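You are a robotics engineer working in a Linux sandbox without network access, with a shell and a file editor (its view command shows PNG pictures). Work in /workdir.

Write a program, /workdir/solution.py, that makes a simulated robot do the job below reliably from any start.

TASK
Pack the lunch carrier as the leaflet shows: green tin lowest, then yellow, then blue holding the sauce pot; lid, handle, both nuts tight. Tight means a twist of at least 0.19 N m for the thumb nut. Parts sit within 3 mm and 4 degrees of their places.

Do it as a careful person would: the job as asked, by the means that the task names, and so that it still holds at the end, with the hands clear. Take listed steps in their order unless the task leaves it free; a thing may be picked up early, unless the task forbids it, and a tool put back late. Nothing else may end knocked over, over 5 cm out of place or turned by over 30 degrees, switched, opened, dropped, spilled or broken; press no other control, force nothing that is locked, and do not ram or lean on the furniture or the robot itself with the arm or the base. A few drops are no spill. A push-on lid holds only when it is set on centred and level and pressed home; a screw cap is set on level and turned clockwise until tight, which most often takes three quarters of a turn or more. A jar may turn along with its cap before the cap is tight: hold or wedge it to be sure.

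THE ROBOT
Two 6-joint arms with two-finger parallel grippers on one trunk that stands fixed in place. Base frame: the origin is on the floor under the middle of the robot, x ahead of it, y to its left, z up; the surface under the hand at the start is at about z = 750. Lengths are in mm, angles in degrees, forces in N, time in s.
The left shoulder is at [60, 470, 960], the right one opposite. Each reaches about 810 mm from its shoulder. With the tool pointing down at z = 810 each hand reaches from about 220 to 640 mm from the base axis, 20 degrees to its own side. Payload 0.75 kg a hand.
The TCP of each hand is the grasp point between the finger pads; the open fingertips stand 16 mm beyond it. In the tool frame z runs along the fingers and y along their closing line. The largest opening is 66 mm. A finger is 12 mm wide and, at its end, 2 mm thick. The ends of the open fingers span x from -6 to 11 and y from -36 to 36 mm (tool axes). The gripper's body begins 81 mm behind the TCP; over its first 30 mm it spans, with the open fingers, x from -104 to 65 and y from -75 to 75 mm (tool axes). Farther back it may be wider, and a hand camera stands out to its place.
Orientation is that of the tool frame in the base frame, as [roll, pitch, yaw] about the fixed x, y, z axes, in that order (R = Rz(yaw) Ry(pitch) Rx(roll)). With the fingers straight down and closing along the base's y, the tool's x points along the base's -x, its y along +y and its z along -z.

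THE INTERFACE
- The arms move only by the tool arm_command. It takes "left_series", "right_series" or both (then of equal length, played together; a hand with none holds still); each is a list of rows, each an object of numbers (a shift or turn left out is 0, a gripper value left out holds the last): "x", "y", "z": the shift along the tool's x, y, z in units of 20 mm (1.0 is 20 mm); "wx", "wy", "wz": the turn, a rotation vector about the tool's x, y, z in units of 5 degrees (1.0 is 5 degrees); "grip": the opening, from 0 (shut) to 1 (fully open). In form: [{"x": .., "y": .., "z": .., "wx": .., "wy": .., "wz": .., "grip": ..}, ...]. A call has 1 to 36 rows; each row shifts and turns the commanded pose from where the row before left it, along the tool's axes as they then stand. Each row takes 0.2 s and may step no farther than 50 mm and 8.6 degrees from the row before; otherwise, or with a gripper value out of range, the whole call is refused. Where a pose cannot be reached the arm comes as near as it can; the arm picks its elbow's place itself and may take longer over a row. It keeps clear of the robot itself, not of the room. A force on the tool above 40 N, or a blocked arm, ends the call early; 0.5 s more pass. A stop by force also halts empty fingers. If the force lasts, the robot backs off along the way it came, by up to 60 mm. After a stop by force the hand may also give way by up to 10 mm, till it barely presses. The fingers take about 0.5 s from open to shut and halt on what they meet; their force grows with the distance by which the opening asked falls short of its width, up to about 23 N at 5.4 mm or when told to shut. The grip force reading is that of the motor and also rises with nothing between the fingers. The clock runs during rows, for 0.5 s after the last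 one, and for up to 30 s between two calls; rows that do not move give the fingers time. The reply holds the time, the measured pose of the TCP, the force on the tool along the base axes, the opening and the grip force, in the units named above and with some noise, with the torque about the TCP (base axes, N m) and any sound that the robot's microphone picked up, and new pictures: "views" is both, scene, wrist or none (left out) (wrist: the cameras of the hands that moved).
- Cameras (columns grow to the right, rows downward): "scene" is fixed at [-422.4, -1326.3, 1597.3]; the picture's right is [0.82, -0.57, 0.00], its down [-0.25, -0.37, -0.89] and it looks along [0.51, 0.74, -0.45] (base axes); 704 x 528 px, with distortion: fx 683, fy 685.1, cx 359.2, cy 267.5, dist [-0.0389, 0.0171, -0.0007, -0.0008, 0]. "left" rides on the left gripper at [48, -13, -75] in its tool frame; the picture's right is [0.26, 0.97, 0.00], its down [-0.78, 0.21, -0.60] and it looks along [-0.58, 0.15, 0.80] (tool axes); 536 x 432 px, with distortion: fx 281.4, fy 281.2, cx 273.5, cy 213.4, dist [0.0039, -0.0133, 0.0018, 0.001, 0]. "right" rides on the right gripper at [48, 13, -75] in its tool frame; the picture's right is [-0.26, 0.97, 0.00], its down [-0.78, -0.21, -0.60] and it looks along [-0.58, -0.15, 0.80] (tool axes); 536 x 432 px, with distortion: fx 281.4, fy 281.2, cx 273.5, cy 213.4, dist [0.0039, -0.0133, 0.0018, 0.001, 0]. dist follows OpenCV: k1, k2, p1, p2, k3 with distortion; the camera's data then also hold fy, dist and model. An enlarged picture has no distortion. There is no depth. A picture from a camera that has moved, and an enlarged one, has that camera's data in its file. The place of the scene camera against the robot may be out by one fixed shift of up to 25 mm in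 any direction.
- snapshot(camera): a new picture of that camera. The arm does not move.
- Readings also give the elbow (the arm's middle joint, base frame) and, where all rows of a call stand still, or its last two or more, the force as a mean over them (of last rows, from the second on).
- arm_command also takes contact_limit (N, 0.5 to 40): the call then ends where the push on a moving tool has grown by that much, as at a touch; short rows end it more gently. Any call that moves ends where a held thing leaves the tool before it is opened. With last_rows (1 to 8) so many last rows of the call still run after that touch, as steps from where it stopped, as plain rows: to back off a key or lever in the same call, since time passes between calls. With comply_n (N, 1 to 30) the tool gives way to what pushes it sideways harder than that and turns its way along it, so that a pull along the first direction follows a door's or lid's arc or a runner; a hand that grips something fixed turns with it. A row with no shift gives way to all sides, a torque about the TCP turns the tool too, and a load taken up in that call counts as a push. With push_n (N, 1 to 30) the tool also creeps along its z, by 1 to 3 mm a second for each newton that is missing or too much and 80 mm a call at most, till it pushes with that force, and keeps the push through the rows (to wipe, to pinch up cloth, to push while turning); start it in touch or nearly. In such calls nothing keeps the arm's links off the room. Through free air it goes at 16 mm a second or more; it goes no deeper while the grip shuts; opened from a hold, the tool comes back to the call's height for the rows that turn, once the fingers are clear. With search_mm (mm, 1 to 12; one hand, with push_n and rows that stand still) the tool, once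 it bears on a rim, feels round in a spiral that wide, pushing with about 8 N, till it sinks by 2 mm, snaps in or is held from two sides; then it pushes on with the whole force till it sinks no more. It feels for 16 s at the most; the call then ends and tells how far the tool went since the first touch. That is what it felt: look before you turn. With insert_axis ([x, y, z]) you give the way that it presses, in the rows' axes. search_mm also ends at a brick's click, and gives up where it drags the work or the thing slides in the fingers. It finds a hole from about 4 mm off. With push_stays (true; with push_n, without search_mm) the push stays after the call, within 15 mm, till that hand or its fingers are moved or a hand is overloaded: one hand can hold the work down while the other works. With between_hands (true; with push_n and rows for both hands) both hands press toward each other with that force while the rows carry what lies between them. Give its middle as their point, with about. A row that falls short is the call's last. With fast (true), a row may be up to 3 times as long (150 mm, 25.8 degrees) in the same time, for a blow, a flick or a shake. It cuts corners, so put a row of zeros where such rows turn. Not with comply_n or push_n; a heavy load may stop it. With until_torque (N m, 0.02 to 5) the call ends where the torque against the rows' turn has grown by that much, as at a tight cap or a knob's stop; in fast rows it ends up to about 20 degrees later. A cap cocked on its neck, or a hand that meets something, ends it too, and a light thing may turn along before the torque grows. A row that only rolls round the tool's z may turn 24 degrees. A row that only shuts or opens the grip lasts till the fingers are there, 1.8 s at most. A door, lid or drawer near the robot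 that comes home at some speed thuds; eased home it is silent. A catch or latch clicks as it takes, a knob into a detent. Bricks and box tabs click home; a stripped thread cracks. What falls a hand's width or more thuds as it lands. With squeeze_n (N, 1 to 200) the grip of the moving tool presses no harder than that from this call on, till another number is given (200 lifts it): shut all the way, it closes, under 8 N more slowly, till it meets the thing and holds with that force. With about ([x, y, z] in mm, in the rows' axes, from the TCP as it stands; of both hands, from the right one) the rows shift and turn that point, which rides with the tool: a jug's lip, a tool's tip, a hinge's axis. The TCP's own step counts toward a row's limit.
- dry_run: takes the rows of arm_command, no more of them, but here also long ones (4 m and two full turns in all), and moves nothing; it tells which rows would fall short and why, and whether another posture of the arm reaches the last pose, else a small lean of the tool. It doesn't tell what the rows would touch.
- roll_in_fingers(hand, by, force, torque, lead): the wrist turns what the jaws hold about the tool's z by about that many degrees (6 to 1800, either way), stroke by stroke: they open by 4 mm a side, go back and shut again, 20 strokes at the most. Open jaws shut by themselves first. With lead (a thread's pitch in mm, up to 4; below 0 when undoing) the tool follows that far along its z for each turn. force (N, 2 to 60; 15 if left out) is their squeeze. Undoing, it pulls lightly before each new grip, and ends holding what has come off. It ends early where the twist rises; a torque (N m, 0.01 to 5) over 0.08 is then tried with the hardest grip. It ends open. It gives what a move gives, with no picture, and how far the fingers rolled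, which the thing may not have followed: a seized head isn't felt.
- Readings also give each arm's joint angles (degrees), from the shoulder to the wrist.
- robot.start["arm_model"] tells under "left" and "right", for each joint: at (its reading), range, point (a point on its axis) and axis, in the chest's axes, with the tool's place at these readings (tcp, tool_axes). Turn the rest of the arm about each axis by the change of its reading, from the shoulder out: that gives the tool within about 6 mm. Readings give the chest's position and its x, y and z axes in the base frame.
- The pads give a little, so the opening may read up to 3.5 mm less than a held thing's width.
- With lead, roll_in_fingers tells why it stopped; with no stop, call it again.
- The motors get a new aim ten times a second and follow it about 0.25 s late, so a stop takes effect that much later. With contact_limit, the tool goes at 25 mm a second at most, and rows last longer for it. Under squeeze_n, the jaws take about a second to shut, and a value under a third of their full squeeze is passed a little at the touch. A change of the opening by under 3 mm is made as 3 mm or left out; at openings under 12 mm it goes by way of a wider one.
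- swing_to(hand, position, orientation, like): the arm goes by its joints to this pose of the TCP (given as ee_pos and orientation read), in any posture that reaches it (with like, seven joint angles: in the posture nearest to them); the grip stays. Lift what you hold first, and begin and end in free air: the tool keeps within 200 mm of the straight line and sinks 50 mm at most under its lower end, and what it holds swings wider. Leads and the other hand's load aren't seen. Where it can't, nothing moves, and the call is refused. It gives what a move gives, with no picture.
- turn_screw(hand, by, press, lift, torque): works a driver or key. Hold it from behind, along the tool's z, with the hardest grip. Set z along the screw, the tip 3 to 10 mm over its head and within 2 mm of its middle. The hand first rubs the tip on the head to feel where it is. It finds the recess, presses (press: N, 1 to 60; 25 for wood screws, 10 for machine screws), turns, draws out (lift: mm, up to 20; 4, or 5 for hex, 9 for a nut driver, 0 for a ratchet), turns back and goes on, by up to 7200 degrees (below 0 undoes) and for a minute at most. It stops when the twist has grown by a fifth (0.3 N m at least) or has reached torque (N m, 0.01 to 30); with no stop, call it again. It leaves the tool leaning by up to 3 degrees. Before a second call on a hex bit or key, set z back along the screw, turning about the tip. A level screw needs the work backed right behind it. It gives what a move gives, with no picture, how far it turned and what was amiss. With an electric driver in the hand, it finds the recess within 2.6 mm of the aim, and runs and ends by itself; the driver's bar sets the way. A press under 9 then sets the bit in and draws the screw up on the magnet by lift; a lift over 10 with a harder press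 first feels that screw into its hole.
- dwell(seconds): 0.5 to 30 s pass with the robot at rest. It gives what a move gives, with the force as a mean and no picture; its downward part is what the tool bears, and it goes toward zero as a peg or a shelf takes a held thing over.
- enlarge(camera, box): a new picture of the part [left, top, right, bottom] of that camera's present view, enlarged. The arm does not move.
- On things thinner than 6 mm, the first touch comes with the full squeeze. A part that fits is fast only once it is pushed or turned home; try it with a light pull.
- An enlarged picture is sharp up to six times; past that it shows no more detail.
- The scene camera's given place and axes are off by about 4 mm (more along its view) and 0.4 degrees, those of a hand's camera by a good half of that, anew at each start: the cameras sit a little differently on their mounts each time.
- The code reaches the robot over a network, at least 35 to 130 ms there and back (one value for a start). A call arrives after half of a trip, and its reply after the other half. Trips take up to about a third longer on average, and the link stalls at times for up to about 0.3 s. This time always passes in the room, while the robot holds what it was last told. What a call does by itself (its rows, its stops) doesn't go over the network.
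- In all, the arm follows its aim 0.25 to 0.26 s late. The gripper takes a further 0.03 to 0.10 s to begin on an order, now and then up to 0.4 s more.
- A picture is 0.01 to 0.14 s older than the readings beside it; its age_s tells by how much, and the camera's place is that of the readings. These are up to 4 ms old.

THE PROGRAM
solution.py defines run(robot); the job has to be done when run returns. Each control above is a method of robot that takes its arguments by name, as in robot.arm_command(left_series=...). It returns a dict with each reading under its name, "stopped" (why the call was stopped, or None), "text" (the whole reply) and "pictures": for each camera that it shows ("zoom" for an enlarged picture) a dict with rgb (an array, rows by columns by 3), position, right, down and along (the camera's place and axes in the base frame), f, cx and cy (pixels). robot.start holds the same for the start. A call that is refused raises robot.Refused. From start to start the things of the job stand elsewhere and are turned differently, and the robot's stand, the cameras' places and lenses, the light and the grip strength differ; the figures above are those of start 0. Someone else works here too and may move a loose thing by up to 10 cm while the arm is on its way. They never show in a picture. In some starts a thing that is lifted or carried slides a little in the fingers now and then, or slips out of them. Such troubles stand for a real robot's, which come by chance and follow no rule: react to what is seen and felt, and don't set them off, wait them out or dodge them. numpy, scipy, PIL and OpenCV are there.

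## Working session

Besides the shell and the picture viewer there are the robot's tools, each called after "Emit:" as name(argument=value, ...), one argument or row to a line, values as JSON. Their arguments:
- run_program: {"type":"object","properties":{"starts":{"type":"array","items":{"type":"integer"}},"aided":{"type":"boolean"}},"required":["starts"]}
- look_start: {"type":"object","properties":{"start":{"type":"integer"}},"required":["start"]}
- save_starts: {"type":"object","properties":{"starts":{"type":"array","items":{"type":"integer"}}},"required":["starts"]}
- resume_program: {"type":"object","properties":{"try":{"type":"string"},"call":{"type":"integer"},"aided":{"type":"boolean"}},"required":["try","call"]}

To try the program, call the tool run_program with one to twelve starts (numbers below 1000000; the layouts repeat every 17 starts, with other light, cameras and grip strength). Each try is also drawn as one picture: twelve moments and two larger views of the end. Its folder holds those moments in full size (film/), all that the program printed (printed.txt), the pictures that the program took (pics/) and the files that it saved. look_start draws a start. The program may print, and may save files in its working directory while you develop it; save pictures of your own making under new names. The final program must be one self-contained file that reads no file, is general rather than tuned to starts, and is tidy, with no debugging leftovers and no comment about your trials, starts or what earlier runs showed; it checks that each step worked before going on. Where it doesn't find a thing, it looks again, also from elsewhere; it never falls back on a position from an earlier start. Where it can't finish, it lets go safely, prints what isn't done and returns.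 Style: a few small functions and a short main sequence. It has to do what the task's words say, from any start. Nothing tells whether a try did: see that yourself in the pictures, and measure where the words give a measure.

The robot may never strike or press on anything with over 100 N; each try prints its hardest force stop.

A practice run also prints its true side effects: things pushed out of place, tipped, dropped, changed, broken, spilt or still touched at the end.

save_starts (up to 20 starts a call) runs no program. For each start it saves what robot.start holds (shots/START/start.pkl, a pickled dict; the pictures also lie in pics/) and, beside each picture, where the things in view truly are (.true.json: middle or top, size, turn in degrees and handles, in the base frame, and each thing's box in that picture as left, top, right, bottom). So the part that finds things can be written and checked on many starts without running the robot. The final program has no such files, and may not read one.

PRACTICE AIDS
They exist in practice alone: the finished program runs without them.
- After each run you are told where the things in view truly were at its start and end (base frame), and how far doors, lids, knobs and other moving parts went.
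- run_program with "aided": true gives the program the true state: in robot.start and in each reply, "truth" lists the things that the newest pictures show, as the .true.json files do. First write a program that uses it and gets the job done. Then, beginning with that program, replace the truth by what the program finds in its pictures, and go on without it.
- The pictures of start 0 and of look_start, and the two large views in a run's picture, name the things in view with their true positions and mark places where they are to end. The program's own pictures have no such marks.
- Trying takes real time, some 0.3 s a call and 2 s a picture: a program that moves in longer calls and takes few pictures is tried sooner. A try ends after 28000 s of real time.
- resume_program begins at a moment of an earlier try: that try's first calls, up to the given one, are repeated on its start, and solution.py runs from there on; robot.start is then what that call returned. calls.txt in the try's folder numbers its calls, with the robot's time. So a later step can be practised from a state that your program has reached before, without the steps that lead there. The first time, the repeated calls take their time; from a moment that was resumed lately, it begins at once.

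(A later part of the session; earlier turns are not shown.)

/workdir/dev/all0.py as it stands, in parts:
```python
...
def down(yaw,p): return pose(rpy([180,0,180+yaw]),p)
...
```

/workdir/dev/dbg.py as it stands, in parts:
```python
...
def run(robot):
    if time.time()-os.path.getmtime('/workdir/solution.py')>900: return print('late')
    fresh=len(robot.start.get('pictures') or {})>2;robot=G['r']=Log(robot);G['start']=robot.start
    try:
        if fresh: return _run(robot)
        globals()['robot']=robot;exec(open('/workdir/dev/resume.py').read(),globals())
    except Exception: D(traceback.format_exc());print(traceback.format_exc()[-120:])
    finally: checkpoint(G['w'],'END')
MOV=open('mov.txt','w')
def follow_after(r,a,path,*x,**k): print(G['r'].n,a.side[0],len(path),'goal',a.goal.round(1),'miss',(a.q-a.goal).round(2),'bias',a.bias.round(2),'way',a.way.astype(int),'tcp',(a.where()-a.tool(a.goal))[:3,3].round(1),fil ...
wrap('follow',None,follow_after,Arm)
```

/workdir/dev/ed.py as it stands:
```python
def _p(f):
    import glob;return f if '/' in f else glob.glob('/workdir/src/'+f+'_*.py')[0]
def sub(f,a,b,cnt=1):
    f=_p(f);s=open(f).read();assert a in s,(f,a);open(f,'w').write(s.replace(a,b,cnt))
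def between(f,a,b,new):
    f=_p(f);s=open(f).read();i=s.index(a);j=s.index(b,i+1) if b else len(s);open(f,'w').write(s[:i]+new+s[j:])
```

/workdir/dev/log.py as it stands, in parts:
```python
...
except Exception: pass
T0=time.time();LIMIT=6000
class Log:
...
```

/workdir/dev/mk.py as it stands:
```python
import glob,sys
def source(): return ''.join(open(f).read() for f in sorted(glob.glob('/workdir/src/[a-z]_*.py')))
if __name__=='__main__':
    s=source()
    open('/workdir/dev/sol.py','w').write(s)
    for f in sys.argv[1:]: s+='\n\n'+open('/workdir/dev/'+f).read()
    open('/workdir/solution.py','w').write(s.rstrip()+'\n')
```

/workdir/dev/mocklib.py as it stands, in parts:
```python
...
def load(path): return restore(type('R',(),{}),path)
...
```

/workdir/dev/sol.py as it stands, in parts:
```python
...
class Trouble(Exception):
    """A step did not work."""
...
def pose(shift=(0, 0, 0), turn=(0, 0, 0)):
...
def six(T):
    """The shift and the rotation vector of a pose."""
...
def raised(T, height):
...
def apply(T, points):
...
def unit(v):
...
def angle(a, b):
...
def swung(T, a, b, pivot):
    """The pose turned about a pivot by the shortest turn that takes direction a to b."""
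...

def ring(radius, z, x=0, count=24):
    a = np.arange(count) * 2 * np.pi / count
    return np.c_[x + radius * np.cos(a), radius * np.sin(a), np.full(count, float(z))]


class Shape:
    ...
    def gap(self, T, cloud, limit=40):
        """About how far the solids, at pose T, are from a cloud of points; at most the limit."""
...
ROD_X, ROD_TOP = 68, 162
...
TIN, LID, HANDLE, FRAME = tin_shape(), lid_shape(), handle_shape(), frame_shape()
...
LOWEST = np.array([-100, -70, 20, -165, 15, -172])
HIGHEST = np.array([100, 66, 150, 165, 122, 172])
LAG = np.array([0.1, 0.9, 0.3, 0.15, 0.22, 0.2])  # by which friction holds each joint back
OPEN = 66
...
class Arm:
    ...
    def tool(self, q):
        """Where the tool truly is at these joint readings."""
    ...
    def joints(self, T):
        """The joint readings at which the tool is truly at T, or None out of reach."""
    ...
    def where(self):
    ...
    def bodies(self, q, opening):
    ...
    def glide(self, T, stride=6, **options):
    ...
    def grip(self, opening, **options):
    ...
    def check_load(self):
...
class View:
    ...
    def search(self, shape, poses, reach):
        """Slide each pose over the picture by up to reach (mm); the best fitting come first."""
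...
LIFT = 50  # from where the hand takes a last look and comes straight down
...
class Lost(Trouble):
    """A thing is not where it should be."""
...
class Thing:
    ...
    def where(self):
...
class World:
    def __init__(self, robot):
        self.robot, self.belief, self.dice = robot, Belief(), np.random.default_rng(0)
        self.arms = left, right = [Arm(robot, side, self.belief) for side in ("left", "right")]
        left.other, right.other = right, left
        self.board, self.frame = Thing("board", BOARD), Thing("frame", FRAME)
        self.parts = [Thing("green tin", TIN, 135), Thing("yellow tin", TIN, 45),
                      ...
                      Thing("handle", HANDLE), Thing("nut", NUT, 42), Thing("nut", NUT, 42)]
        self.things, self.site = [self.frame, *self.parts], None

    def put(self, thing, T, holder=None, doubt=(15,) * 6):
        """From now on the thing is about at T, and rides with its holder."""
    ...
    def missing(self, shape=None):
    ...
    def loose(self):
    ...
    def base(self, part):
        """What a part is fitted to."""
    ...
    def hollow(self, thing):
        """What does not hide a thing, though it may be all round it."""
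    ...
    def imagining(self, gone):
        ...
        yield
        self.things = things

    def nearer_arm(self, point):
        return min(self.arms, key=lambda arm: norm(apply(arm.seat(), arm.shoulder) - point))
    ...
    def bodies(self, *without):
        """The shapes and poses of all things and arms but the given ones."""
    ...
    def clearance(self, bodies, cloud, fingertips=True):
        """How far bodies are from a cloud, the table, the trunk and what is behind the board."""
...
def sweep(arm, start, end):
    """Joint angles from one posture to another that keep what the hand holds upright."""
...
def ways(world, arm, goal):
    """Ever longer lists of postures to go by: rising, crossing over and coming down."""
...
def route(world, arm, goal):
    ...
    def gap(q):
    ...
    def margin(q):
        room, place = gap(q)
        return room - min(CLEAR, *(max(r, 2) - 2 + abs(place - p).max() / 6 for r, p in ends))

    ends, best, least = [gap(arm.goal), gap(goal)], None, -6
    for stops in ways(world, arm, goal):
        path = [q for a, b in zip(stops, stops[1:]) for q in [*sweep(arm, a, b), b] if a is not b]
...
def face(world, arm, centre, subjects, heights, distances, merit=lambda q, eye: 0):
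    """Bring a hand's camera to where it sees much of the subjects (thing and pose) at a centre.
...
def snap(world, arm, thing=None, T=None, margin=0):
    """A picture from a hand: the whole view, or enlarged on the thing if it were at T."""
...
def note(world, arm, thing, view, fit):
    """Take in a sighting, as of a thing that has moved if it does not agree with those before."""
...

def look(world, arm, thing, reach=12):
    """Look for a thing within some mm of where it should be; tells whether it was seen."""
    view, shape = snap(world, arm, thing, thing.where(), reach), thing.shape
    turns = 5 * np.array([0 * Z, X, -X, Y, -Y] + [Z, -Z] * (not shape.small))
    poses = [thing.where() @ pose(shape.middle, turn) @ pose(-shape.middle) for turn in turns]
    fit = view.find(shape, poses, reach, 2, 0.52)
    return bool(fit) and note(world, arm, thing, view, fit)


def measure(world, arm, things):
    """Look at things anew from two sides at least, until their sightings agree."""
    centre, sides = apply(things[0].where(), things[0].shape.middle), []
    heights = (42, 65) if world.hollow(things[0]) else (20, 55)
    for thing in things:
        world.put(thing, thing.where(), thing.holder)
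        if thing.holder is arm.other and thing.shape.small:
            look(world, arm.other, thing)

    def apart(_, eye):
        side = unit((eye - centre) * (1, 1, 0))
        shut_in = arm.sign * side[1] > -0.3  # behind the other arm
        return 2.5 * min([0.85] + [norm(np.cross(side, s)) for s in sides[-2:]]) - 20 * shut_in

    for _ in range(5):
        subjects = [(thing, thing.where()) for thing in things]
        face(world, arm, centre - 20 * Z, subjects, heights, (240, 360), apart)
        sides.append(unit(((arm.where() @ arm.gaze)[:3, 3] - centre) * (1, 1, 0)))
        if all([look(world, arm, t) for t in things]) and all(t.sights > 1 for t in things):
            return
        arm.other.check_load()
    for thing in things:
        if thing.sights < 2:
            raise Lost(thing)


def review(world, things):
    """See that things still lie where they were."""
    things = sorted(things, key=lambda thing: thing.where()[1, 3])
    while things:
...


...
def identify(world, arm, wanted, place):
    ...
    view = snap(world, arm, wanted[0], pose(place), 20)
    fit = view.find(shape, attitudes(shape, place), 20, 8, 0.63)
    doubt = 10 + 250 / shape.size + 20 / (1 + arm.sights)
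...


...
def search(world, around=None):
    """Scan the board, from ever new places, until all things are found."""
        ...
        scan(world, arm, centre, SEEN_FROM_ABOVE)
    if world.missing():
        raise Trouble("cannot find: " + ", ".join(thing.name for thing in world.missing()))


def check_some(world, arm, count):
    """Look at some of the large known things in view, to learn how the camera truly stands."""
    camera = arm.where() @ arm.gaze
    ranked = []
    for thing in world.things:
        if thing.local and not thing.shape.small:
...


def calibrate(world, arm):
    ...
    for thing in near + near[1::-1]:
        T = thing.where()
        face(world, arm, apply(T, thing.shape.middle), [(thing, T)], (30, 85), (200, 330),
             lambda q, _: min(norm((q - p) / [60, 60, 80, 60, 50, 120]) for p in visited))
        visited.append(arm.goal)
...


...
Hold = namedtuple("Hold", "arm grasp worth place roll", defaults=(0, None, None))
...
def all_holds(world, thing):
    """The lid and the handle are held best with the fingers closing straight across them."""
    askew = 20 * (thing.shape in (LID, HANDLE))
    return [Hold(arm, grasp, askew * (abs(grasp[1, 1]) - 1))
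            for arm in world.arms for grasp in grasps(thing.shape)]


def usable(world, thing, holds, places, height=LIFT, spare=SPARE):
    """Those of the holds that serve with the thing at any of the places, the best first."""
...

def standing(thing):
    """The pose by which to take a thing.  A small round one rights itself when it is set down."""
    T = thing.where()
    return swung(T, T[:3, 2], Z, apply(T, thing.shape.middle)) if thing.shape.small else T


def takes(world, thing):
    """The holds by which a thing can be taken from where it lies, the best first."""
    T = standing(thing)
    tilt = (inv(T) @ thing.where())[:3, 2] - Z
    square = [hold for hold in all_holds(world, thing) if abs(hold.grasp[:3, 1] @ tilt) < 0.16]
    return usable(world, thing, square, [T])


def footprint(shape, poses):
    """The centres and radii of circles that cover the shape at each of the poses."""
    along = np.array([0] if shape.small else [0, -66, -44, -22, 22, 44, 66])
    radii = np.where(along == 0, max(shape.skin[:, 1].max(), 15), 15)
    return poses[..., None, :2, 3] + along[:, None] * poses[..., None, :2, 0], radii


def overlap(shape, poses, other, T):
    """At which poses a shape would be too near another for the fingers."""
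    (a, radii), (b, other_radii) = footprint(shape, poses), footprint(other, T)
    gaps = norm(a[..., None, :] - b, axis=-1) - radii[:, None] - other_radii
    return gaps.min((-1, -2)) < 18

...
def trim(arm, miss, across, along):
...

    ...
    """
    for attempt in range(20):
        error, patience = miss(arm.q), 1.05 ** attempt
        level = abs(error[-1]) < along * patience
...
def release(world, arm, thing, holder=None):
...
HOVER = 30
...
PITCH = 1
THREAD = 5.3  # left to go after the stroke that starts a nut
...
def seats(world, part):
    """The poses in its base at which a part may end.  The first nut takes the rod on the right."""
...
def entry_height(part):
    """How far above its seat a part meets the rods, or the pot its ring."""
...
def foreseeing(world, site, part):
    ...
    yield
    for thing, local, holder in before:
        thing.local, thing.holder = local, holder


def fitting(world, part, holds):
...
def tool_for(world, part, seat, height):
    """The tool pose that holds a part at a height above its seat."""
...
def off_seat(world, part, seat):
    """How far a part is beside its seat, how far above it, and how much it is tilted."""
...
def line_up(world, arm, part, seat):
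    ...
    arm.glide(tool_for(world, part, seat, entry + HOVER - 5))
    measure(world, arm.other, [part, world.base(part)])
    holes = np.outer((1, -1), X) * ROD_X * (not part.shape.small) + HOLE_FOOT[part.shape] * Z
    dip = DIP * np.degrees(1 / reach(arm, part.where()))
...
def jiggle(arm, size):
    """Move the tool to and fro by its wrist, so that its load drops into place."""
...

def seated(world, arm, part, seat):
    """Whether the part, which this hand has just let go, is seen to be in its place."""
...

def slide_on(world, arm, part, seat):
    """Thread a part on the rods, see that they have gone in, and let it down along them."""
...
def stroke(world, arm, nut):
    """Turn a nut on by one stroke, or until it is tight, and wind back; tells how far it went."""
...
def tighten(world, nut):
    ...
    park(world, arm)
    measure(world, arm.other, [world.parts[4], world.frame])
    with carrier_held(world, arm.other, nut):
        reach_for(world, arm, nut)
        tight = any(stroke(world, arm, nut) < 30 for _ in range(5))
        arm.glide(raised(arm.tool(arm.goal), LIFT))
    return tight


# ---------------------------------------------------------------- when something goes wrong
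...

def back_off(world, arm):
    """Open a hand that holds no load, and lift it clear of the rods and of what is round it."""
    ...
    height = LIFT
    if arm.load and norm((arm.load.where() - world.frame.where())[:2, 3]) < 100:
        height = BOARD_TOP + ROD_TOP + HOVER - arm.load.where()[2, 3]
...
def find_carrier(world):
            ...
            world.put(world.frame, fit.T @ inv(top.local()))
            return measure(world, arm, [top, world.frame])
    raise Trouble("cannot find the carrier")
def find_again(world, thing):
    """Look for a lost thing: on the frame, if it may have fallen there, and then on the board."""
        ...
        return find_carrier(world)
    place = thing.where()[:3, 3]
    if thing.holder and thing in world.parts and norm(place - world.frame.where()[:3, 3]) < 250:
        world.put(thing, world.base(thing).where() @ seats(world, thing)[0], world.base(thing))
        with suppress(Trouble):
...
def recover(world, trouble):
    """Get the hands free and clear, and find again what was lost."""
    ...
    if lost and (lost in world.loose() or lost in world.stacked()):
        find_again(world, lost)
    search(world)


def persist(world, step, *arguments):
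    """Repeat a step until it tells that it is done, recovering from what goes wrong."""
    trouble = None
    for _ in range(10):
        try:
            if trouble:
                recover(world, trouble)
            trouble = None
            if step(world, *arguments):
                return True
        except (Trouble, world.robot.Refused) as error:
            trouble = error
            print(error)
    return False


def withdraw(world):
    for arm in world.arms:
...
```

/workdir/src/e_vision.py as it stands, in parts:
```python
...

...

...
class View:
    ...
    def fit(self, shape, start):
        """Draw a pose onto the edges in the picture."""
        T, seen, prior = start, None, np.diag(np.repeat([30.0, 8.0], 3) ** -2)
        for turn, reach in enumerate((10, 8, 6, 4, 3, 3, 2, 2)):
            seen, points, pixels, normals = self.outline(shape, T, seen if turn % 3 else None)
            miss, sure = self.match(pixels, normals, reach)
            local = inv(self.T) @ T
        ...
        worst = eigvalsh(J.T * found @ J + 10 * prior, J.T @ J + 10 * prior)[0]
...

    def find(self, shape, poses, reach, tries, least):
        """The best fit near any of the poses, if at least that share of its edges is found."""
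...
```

```bash
cd /workdir && cat > tmp/u.py <<'EOF'
import sys; sys.path.insert(0,'/workdir/dev')
from mocklib import *
w=load('/workdir/runs/035_start63/cp_467.pkl');arm=w.arms[0];part=arm.load
for seat in seats(w,part):
    goal=arm.joints(tool_for(w,part,seat,entry_height(part)+HOVER));print('goal',goal,'from',arm.goal)
    if goal is None: continue
    cloud=w.cloud(arm,arm.load)
    for stops in ways(w,arm,goal):
        path=[q for a, b in zip(stops, stops[1:]) for q in [*sweep(arm, a, b), b] if a is not b]
        print(abs(np.diff([arm.goal,*path],axis=0)).max().round(),abs(np.clip(path, LOWEST, HIGHEST) - path).max().round(1),[int(w.clearance(arm.bodies(q,arm.width),cloud)) for q in path[::2]], int(max(arm.tool(q)[2,3] for q in path)))
print(six(w.frame.where()),six(part.where()),arm.other.goal)
EOF
python tmp/u.py
```

```text
goal [ 49.7   31.06  61.97  -0.26  86.79 -11.26] from [ 21.12  52.57  45.21   1.93  88.77 -67.76]
6.0 0.0 [-10, 29, 22, 7, 4, 14] 968
6.0 0.0 [-10, 29, 22, 7, 4, 14] 968
6.0 0.0 [-22, -15, 19, 40, 18, 2, 14] 968
6.0 0.0 [-22, -8, 0, 31, 40, 18, 3, 14] 968
6.0 0.0 [-21, -5, 14, 25, 40, 40, 18, 16, 16, 14] 977
6.0 0.0 [-16, 11, 40, 40, 40, 40, 40, 40, 40, 40, 25, 14] 1035
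6.0 0.0 [-12, 26, 40, 40, 40, 40, 40, 40, 40, 40, 40, 40, 40, 22, 14] 1092
6.0 0.0 [-9, 37, 40, 40, 40, 40, 40, 40, 40, 40, 40, 40, 40, 26, 14] 1130
goal [ 38.63  35.82  53.88  -0.75  88.86 157.71] from [ 21.12  52.57  45.21   1.93  88.77 -67.76]
6.0 0.0 [-24, -15, -5, 5, 18, 31, 40, 40, 40, 31, 17, 1, -14, -17, -17, -12, -5, 0, 8, 14] 968
6.0 0.0 [-24, -15, -5, 5, 18, 31, 40, 40, 40, 31, 17, 1, -14, -17, -17, -12, -5, 0, 8, 14] 968
6.0 0.0 [-22, -15, -7, 1, 11, 22, 34, 40, 40, 40, 39, 24, 8, -6, -17, -12, -8, -4, 0, 4, 14] 968
6.0 0.0 [-22, -8, 0, 7, 15, 24, 34, 40, 40, 40, 40, 39, 24, 8, -6, -4, -2, 0, 2, 4, 6, 14] 968
6.0 0.0 [-21, -5, 14, 25, 32, 38, 40, 40, 40, 40, 40, 40, 37, 23, 16, 15, 15, 15, 16, 16, 16, 16, 16, 14] 976
6.0 0.0 [-16, 11, 40, 40, 40, 40, 40, 40, 40, 40, 40, 40, 40, 40, 40, 40, 40, 40, 40, 40, 40, 40, 40, 40, 36, 14] 1036
6.0 0.0 [-12, 26, 40, 40, 40, 40, 40, 40, 40, 40, 40, 40, 40, 40, 40, 40, 40, 40, 40, 40, 40, 40, 40, 40, 40, 40, 24, 14] 1084
6.0 0.0 [-9, 37, 40, 40, 40, 40, 40, 40, 40, 40, 40, 40, 40, 40, 40, 40, 40, 40, 40, 40, 40, 40, 40, 40, 40, 40, 29, 14] 1122
[433.65 118.34 758.04  -0.01  -0.01  75.61] [615.29 278.08 805.61   2.55   7.42  48.12] [  5 -12 100   0  75   0]
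```

```bash
cd /workdir && cat > tmp/e.py <<'EOF'
import sys; sys.path.insert(0,'/workdir/dev')
from ed import *
sub('e','''        return Fit(T, spread, found.mean(), worst, len(miss))
''','''        return Fit(T, spread, min(found.mean(), 0.41 + 0.75 * worst), len(miss))
''')
sub('e','Fit = namedtuple("Fit", "T spread share worst count")','''FAIR, CERTAIN = 0.5, 0.64  # share of its edges that shows a thing where it is expected, or anywhere
Fit = namedtuple("Fit", "T spread share count")''')
sub('e','''        """Draw a pose onto the edges in the picture."""
''','''        """Draw a pose onto the edges in the picture.

        The share of edges found is marked down if they leave some direction of the pose open.
        """
''')
sub('g','reach, 2, 0.52)','reach, 2, FAIR)')
sub('h','20, 8, 0.63)','20, 8, CERTAIN)')
sub('l','100, 5)','100, 5, CERTAIN)')
sub('d','0.15, 0.22, 0.2])','0.06, 0.1, 0.08])')
sub('j','1.05 ** attempt','1.07 ** attempt')
sub('f','''(max(r, 2) - 2 + abs(place - p).max() / 6 for r, p in ends))

    ends, best, least = [gap(arm.goal), gap(goal)], None, -6
    for stops in ways(world, arm, goal):''','''(r - 2 + abs(place - p).max() / 6 for r, p in ends))

    ends, best, least = [gap(arm.goal), gap(goal)], None, -6
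    for stops in ways(world, arm, goal) if ends[1][0] > least else []:''')
sub('f','''        yield
        self.things = things
''','''        try:
            yield
        finally:
            self.things = things
''')
sub('k','''    yield
    for thing, local, holder in before:
        thing.local, thing.holder = local, holder
''','''    try:
        yield
    finally:
        for thing, local, holder in before:
            thing.local, thing.holder = local, holder
''')
# look: upright candidate
between('g','def look(','def review(','''def look(world, arm, thing, reach=12):
    """Look for a thing within some mm of where it should be; tells whether it was seen."""
    T, shape = thing.where(), thing.shape
    turns = 5 * np.array([0 * Z, X, -X, Y, -Y] + [Z, -Z] * (not shape.small))
    poses = [T @ pose(shape.middle, turn) @ pose(-shape.middle) for turn in turns]
    view = snap(world, arm, thing, T, reach)
    fit = view.find(shape, [*poses, righted(shape, T)], reach, 2, FAIR)
    return bool(fit) and note(world, arm, thing, view, fit)


def measure(world, arm, part):
    """Look at a part and its base anew from two sides at least, until the sightings agree."""
    def apart(_, eye):
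        side = unit((eye - centre) * (1, 1, 0))
        shut_in = arm.sign * side[1] > -0.3  # behind the other arm
        return 2.5 * min([0.85] + [norm(np.cross(side, s)) for s in sides[-2:]]) - 20 * shut_in

    things, centre, sides = [part, world.base(part)], apply(part.where(), part.shape.middle), []
    heights = (42, 65) if world.hollow(part) else (20, 55)
    world.put(part, part.where(), part.holder)
    world.put(world.frame, world.frame.where())
    world.base(part).sights = 0
    if part is arm.other.load and part.shape.small:
        look(world, arm.other, part)
    for _ in range(6):
        subjects = [(thing, thing.where()) for thing in things]
        face(world, arm, centre - 20 * Z, subjects, heights, (240, 360), apart)
        sides.append(unit(((arm.where() @ arm.gaze)[:3, 3] - centre) * (1, 1, 0)))
        if all([look(world, arm, t) for t in things]) and all(t.sights > 1 for t in things):
            return
        arm.other.check_load()
    for thing in things:
        if thing.sights < 2:
            raise Lost(thing)


''')
sub('a','''def ring(radius''','''def righted(shape, T, most=180):
    """The pose turned about the shape's middle until it is upright, by so many degrees at most."""
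    middle, up = apply(T, shape.middle), T[:3, 2]
    return pose(middle, unit(np.cross(up, Z)) * min(most, angle(up, Z))) @ pose(-middle) @ T


def ring(radius''')
sub('j','''    T = thing.where()
    T = swung(T, T[:3, 2], Z, apply(T, thing.shape.middle))
''','''    T = righted(thing.shape, thing.where())
''')
sub('k','measure(world, arm.other, [part, world.base(part)])\n    holes','measure(world, arm.other, part)\n    holes')
sub('k','measure(world, arm.other, [world.parts[4], world.frame])','measure(world, arm.other, world.parts[4])')
sub('l','measure(world, arm, [top, world.frame])','measure(world, arm, top)')
between('k','def seated(','def slide_on(','''def seated(world, part, seat):
    limits = (4, 3, 3.5) if part.shape.small else (2.6, 1.5, 1.7)
    return np.less(off_seat(world, part, seat), limits).all()


def settle(world, arm, part, seat):
    """Shake a part into its seat, let go, and see that it is there."""
    for size in (2, 3, 4, 5):
        arm.grip(0)
        jiggle(arm, size)
        release(world, arm, part, world.base(part))
        if not (part.shape.small and look(world, arm, part) and seated(world, part, seat)):
            measure(world, arm.other, part)
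        if seated(world, part, seat):
            return arm.glide(raised(arm.tool(arm.goal), entry_height(part) + HOVER), 8)
    raise Trouble(f"the {part.name} does not sit right")


''')
between('i','def standing(','def footprint(','''def standing(thing):
    """The pose by which to take a thing.

    A small round one that leans rights itself when it is set down.  One that lies on its side has
    to be turned most of the way, and one that is upside down is first laid on its side.
    """
    T = thing.where()
    tilt = angle(T[:3, 2], Z)
    if thing.shape.small and tilt > 135:
        T = swung(T, T[:3, 2], -Z - X / 50, apply(T, thing.shape.middle))
    return righted(thing.shape, T, thing.shape.small * (60 if tilt < 60 else 30 if tilt < 135 else 95))


def takes(world, thing):
    """The holds by which a thing can be taken from where it lies, the best first.

    The fingers close across the lean of a small thing, best with the camera seeing its top.
    """
    T = standing(thing)
    lean = (inv(T) @ thing.where())[:2, 2]
    square = [Hold(arm, grasp, worth + 3 * grasp[:2, 0] @ lean)
              for arm, grasp, worth, *_ in all_holds(world, thing) if abs(grasp[:2, 1] @ lean) < 0.14]
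    return usable(world, thing, square, [T])


''')
sub('i','''    """The lid and the handle are held best with the fingers closing straight across them."""
    askew = 20 * (thing.shape in (LID, HANDLE))
    return [Hold(arm, grasp, askew * (abs(grasp[1, 1]) - 1))
''','''    """The lid and the handle are held best with the fingers closing straight across them.

    After setbacks, other holds than the best get their chance.
    """
    askew, whim = 20 * (thing.shape in (LID, HANDLE)), max(0, world.setbacks - 1) / 3
    return [Hold(arm, grasp, askew * (abs(grasp[1, 1]) - 1) + whim * world.dice.normal())
''')
sub('f','self.things, self.site = [self.frame, *self.parts], None','self.things, self.site, self.setbacks = [self.frame, *self.parts], None, 0')
sub('l','''    trouble = None
    for _ in range(10):''','''    trouble, world.setbacks = None, 0
    for _ in range(14):''')
sub('l','''            trouble = error
''','''            trouble, world.setbacks = error, world.setbacks + 1
''')
sub('l','world.frame.where()[:3, 3]) < 250','world.frame.where()[:3, 3] - ROD_TOP * Z) < 250 and norm((place - world.frame.where()[:3, 3])[:2]) < 85')
EOF
python tmp/e.py && python dev/mk.py log.py dbg.py && cat dev/mockall.sh && sh dev/mockall.sh 0 1 4 6 7 10 11 13 14 15 | cut -c1-330
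```

```text
cd /workdir; export OMP_NUM_THREADS=1 OPENBLAS_NUM_THREADS=1
echo "$@" | tr ' ' '\n' | xargs -P2 -n1 python dev/mock.py 2>&1 | sort -n
0 14 handle:r0>(529,-215,-60) nut:r15>(393,25,-30) nut:l0>(457,201,0) frame:r15>(417,-7,-90) GREEN:l15 YELLOW:r0 BLUE:l0 SAUCE:l15 LID:r0 HANDLE:r30 NUT:r0 NUT:l0 hold:r45 hold:l44 | 44s
1 14 handle:r0>(557,-261,-105) nut:r0>(401,-34,-151) nut:l15>(404,141,179) frame:r15>(425,-2,-91) GREEN:l15 YELLOW:r0 BLUE:l15 SAUCE:l15 LID:r0 HANDLE:r30 NUT:r0 NUT:l0 hold:r44 hold:l45 | 41s
4 15 yellow:r0>(546,-332,-120) frame:r15>(498,-188,-75) green:l44>(530,-44,-75) GREEN:r15 YELLOW:r0 blue:l44>(530,-44,-75) BLUE:r15 SAUCE:r30 LID:r30 HANDLE:r0 NUT:r0 nut:r15>(594,-316,29) NUT:r0 hold:l75 hold:l60 | 44s
6 17 handle:r0>(600,-350,-120) yellow:r0>(496,-334,-120) frame:r15>(480,-174,-75) green:l30>(504,-30,-75) GREEN:r44 YELLOW:r0 blue:l30>(504,-30,105) BLUE:r15 sauce:r44>(456,-270,180) SAUCE:r15 LID:r0 HANDLE:r0 NUT:r0 nut:r30>(576,-270,-60) NUT:r0 hold:l60 hold:l45 | 49s
7 13 frame:l15>(429,-3,-90) GREEN:l15 YELLOW:r0 BLUE:l15 sauce:l0>(357,221,180) SAUCE:l15 LID:r0 HANDLE:r33 NUT:r0 nut:r30>(357,125,90) NUT:l0 hold:r44 hold:l45 | 36s
10 14 handle:l0>(360,338,-91) yellow:r0>(375,-157,-76) frame:l0>(402,1,-91) GREEN:l15 YELLOW:r0 BLUE:l0 SAUCE:l15 LID:r0 HANDLE:l15 NUT:r0 nut:l0>(348,130,-31) NUT:l0 hold:r45 hold:l44 | 36s
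11 14 handle:l0>(389,178,-120) nut:r0>(357,2,0) nut:l15>(445,162,29) frame:l0>(381,34,-104) GREEN:l0 YELLOW:r15 BLUE:l0 SAUCE:l0 LID:r0 HANDLE:l15 NUT:r0 NUT:l0 hold:r59 hold:l45 | 49s
13 14 handle:l0>(323,110,-104) frame:r0>(379,-18,-90) GREEN:l15 YELLOW:r0 BLUE:l0 sauce:l0>(307,222,150) SAUCE:l15 LID:r0 HANDLE:l15 NUT:r0 nut:r15>(307,110,-90) NUT:l0 hold:r45 hold:l44 | 54s
14 15 handle:l0>(444,194,-76) nut:r30>(396,-252,119) nut:r0>(400,-28,149) nut:l15>(477,274,149) frame:l15>(425,19,-105) GREEN:l0 YELLOW:r15 BLUE:l0 SAUCE:l15 LID:r15 HANDLE:l30 NUT:r0 NUT:l0 hold:r45 hold:l44 | 45s
15 14 handle:r0>(493,-276,-60) green:l0>(509,92,-90) frame:r0>(421,-4,-90) GREEN:l15 YELLOW:r0 BLUE:l0 SAUCE:l15 LID:r0 HANDLE:r30 NUT:r0 nut:l30>(357,124,29) NUT:l0 hold:r45 hold:l44 | 40s
```

```bash
cd /workdir && cat > tmp/e.py <<'EOF'
import sys; sys.path.insert(0,'/workdir/dev')
from ed import *
between('i','''    T = standing(thing)
    lean =''','def footprint(','''    T, holds = standing(thing), []
    lean = (inv(T) @ thing.where())[:2, 2] * thing.shape.small
    for arm, grasp, worth, *_ in all_holds(world, thing):
        eye = unit(raised(grasp @ arm.mount, LIFT)[:3, 3])
        if abs(grasp[:2, 1] @ lean) < 0.14:
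            holds.append(Hold(arm, grasp, worth + 4 * eye[:2] @ lean))
    return usable(world, thing, holds, [T])


''')
between('l','''    place = thing.where()[:3, 3]
    if thing.holder''','''        world.put(thing, world.base''','''    place = thing.where()[:3, 3]
    if thing.holder and thing in world.parts and over_frame(world, thing):
''')
sub('l','''arm.load and norm((arm.load.where() - world.frame.where())[:2, 3]) < 100:''','''arm.load in world.parts and over_frame(world, arm.load):''')
sub('l','''def back_off(''','''def over_frame(world, part):
    return norm((part.where() - world.frame.where())[:2, 3]) < ROD_X + 15


def back_off(''')
between('h','''    if world.missing():
        raise Trouble("cannot find''','def check_some','''    if world.missing():
        names = ", ".join(thing.name for thing in world.missing())
        for thing in world.loose():
            if world.missing(thing.shape):  # it may have been taken for the missing one
                thing.local = None
        raise Trouble("cannot find: " + names)


''')
between('l','def persist(','def withdraw(','''def persist(world, step, *arguments):
    """Repeat a step until it tells that it is done, recovering from what goes wrong."""
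    trouble, world.setbacks = None, 0
    for _ in takewhile(lambda _: world.setbacks < 7, range(16)):
        try:
            if trouble:
                recover(world, trouble)
            trouble = None
            if step(world, *arguments):
                return True
        except (Trouble, world.robot.Refused) as error:
            trouble, world.setbacks = error, world.setbacks + 1
            print(error)
    return False


''')
sub('l','''        find_again(world, lost)
    search(world)
''','''        find_again(world, lost)
    search(world)
    if world.setbacks > 1 and not lost:
        review(world, world.loose())
''')
sub('k','''        tight = any(stroke(world, arm, nut) < 30 for _ in range(5))
        arm.glide(raised(arm.tool(arm.goal), LIFT))
''','''        tight = any(stroke(world, arm, nut) < 30 for _ in range(5))
        arm.glide(raised(arm.tool(arm.goal), LIFT))
    if tight and PITCH * nut.turned / 360 < THREAD - 2.5:
        raise Trouble("the nut has jammed before it is home")
''')
sub('/workdir/dev/log.py','LIMIT=6000','LIMIT=4500')
EOF
python tmp/e.py && python dev/mk.py log.py dbg.py && python -m pyflakes dev/sol.py; sh dev/mockall.sh 0 14 | cut -c1-330; for s in 56 58 64 65; do python - <<EOF
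import pickle,glob
f=max(glob.glob('/workdir/runs/035_start$s/cp_*.pkl'),key=lambda f:int(f.split('_')[-1][:-4]))
print([round(t[2]['turned']/360,2) for t in pickle.load(open(f,'rb'))['things'][-2:]])
EOF
done; touch solution.py
```

```text
0 14 handle:r0>(529,-215,-60) nut:r15>(393,25,-30) nut:l0>(457,201,0) frame:r15>(417,-7,-90) GREEN:l15 YELLOW:r0 BLUE:l0 SAUCE:l15 LID:r0 HANDLE:r30 NUT:r0 NUT:l0 hold:r45 hold:l44 | 51s
14 15 handle:l0>(444,194,-76) nut:r30>(396,-252,119) nut:r0>(400,-28,149) nut:l15>(477,274,179) frame:l15>(425,19,-105) GREEN:l0 YELLOW:r15 BLUE:l0 SAUCE:l15 LID:r15 HANDLE:l30 NUT:r0 NUT:l0 hold:r45 hold:l44 | 54s
[np.float64(5.24), np.float64(5.82)]
[np.float64(5.33), np.float64(6.0)]
[np.float64(5.35), np.float64(5.75)]
[np.float64(5.64), np.float64(5.96)]
python3.13: No module named pyflakes
```

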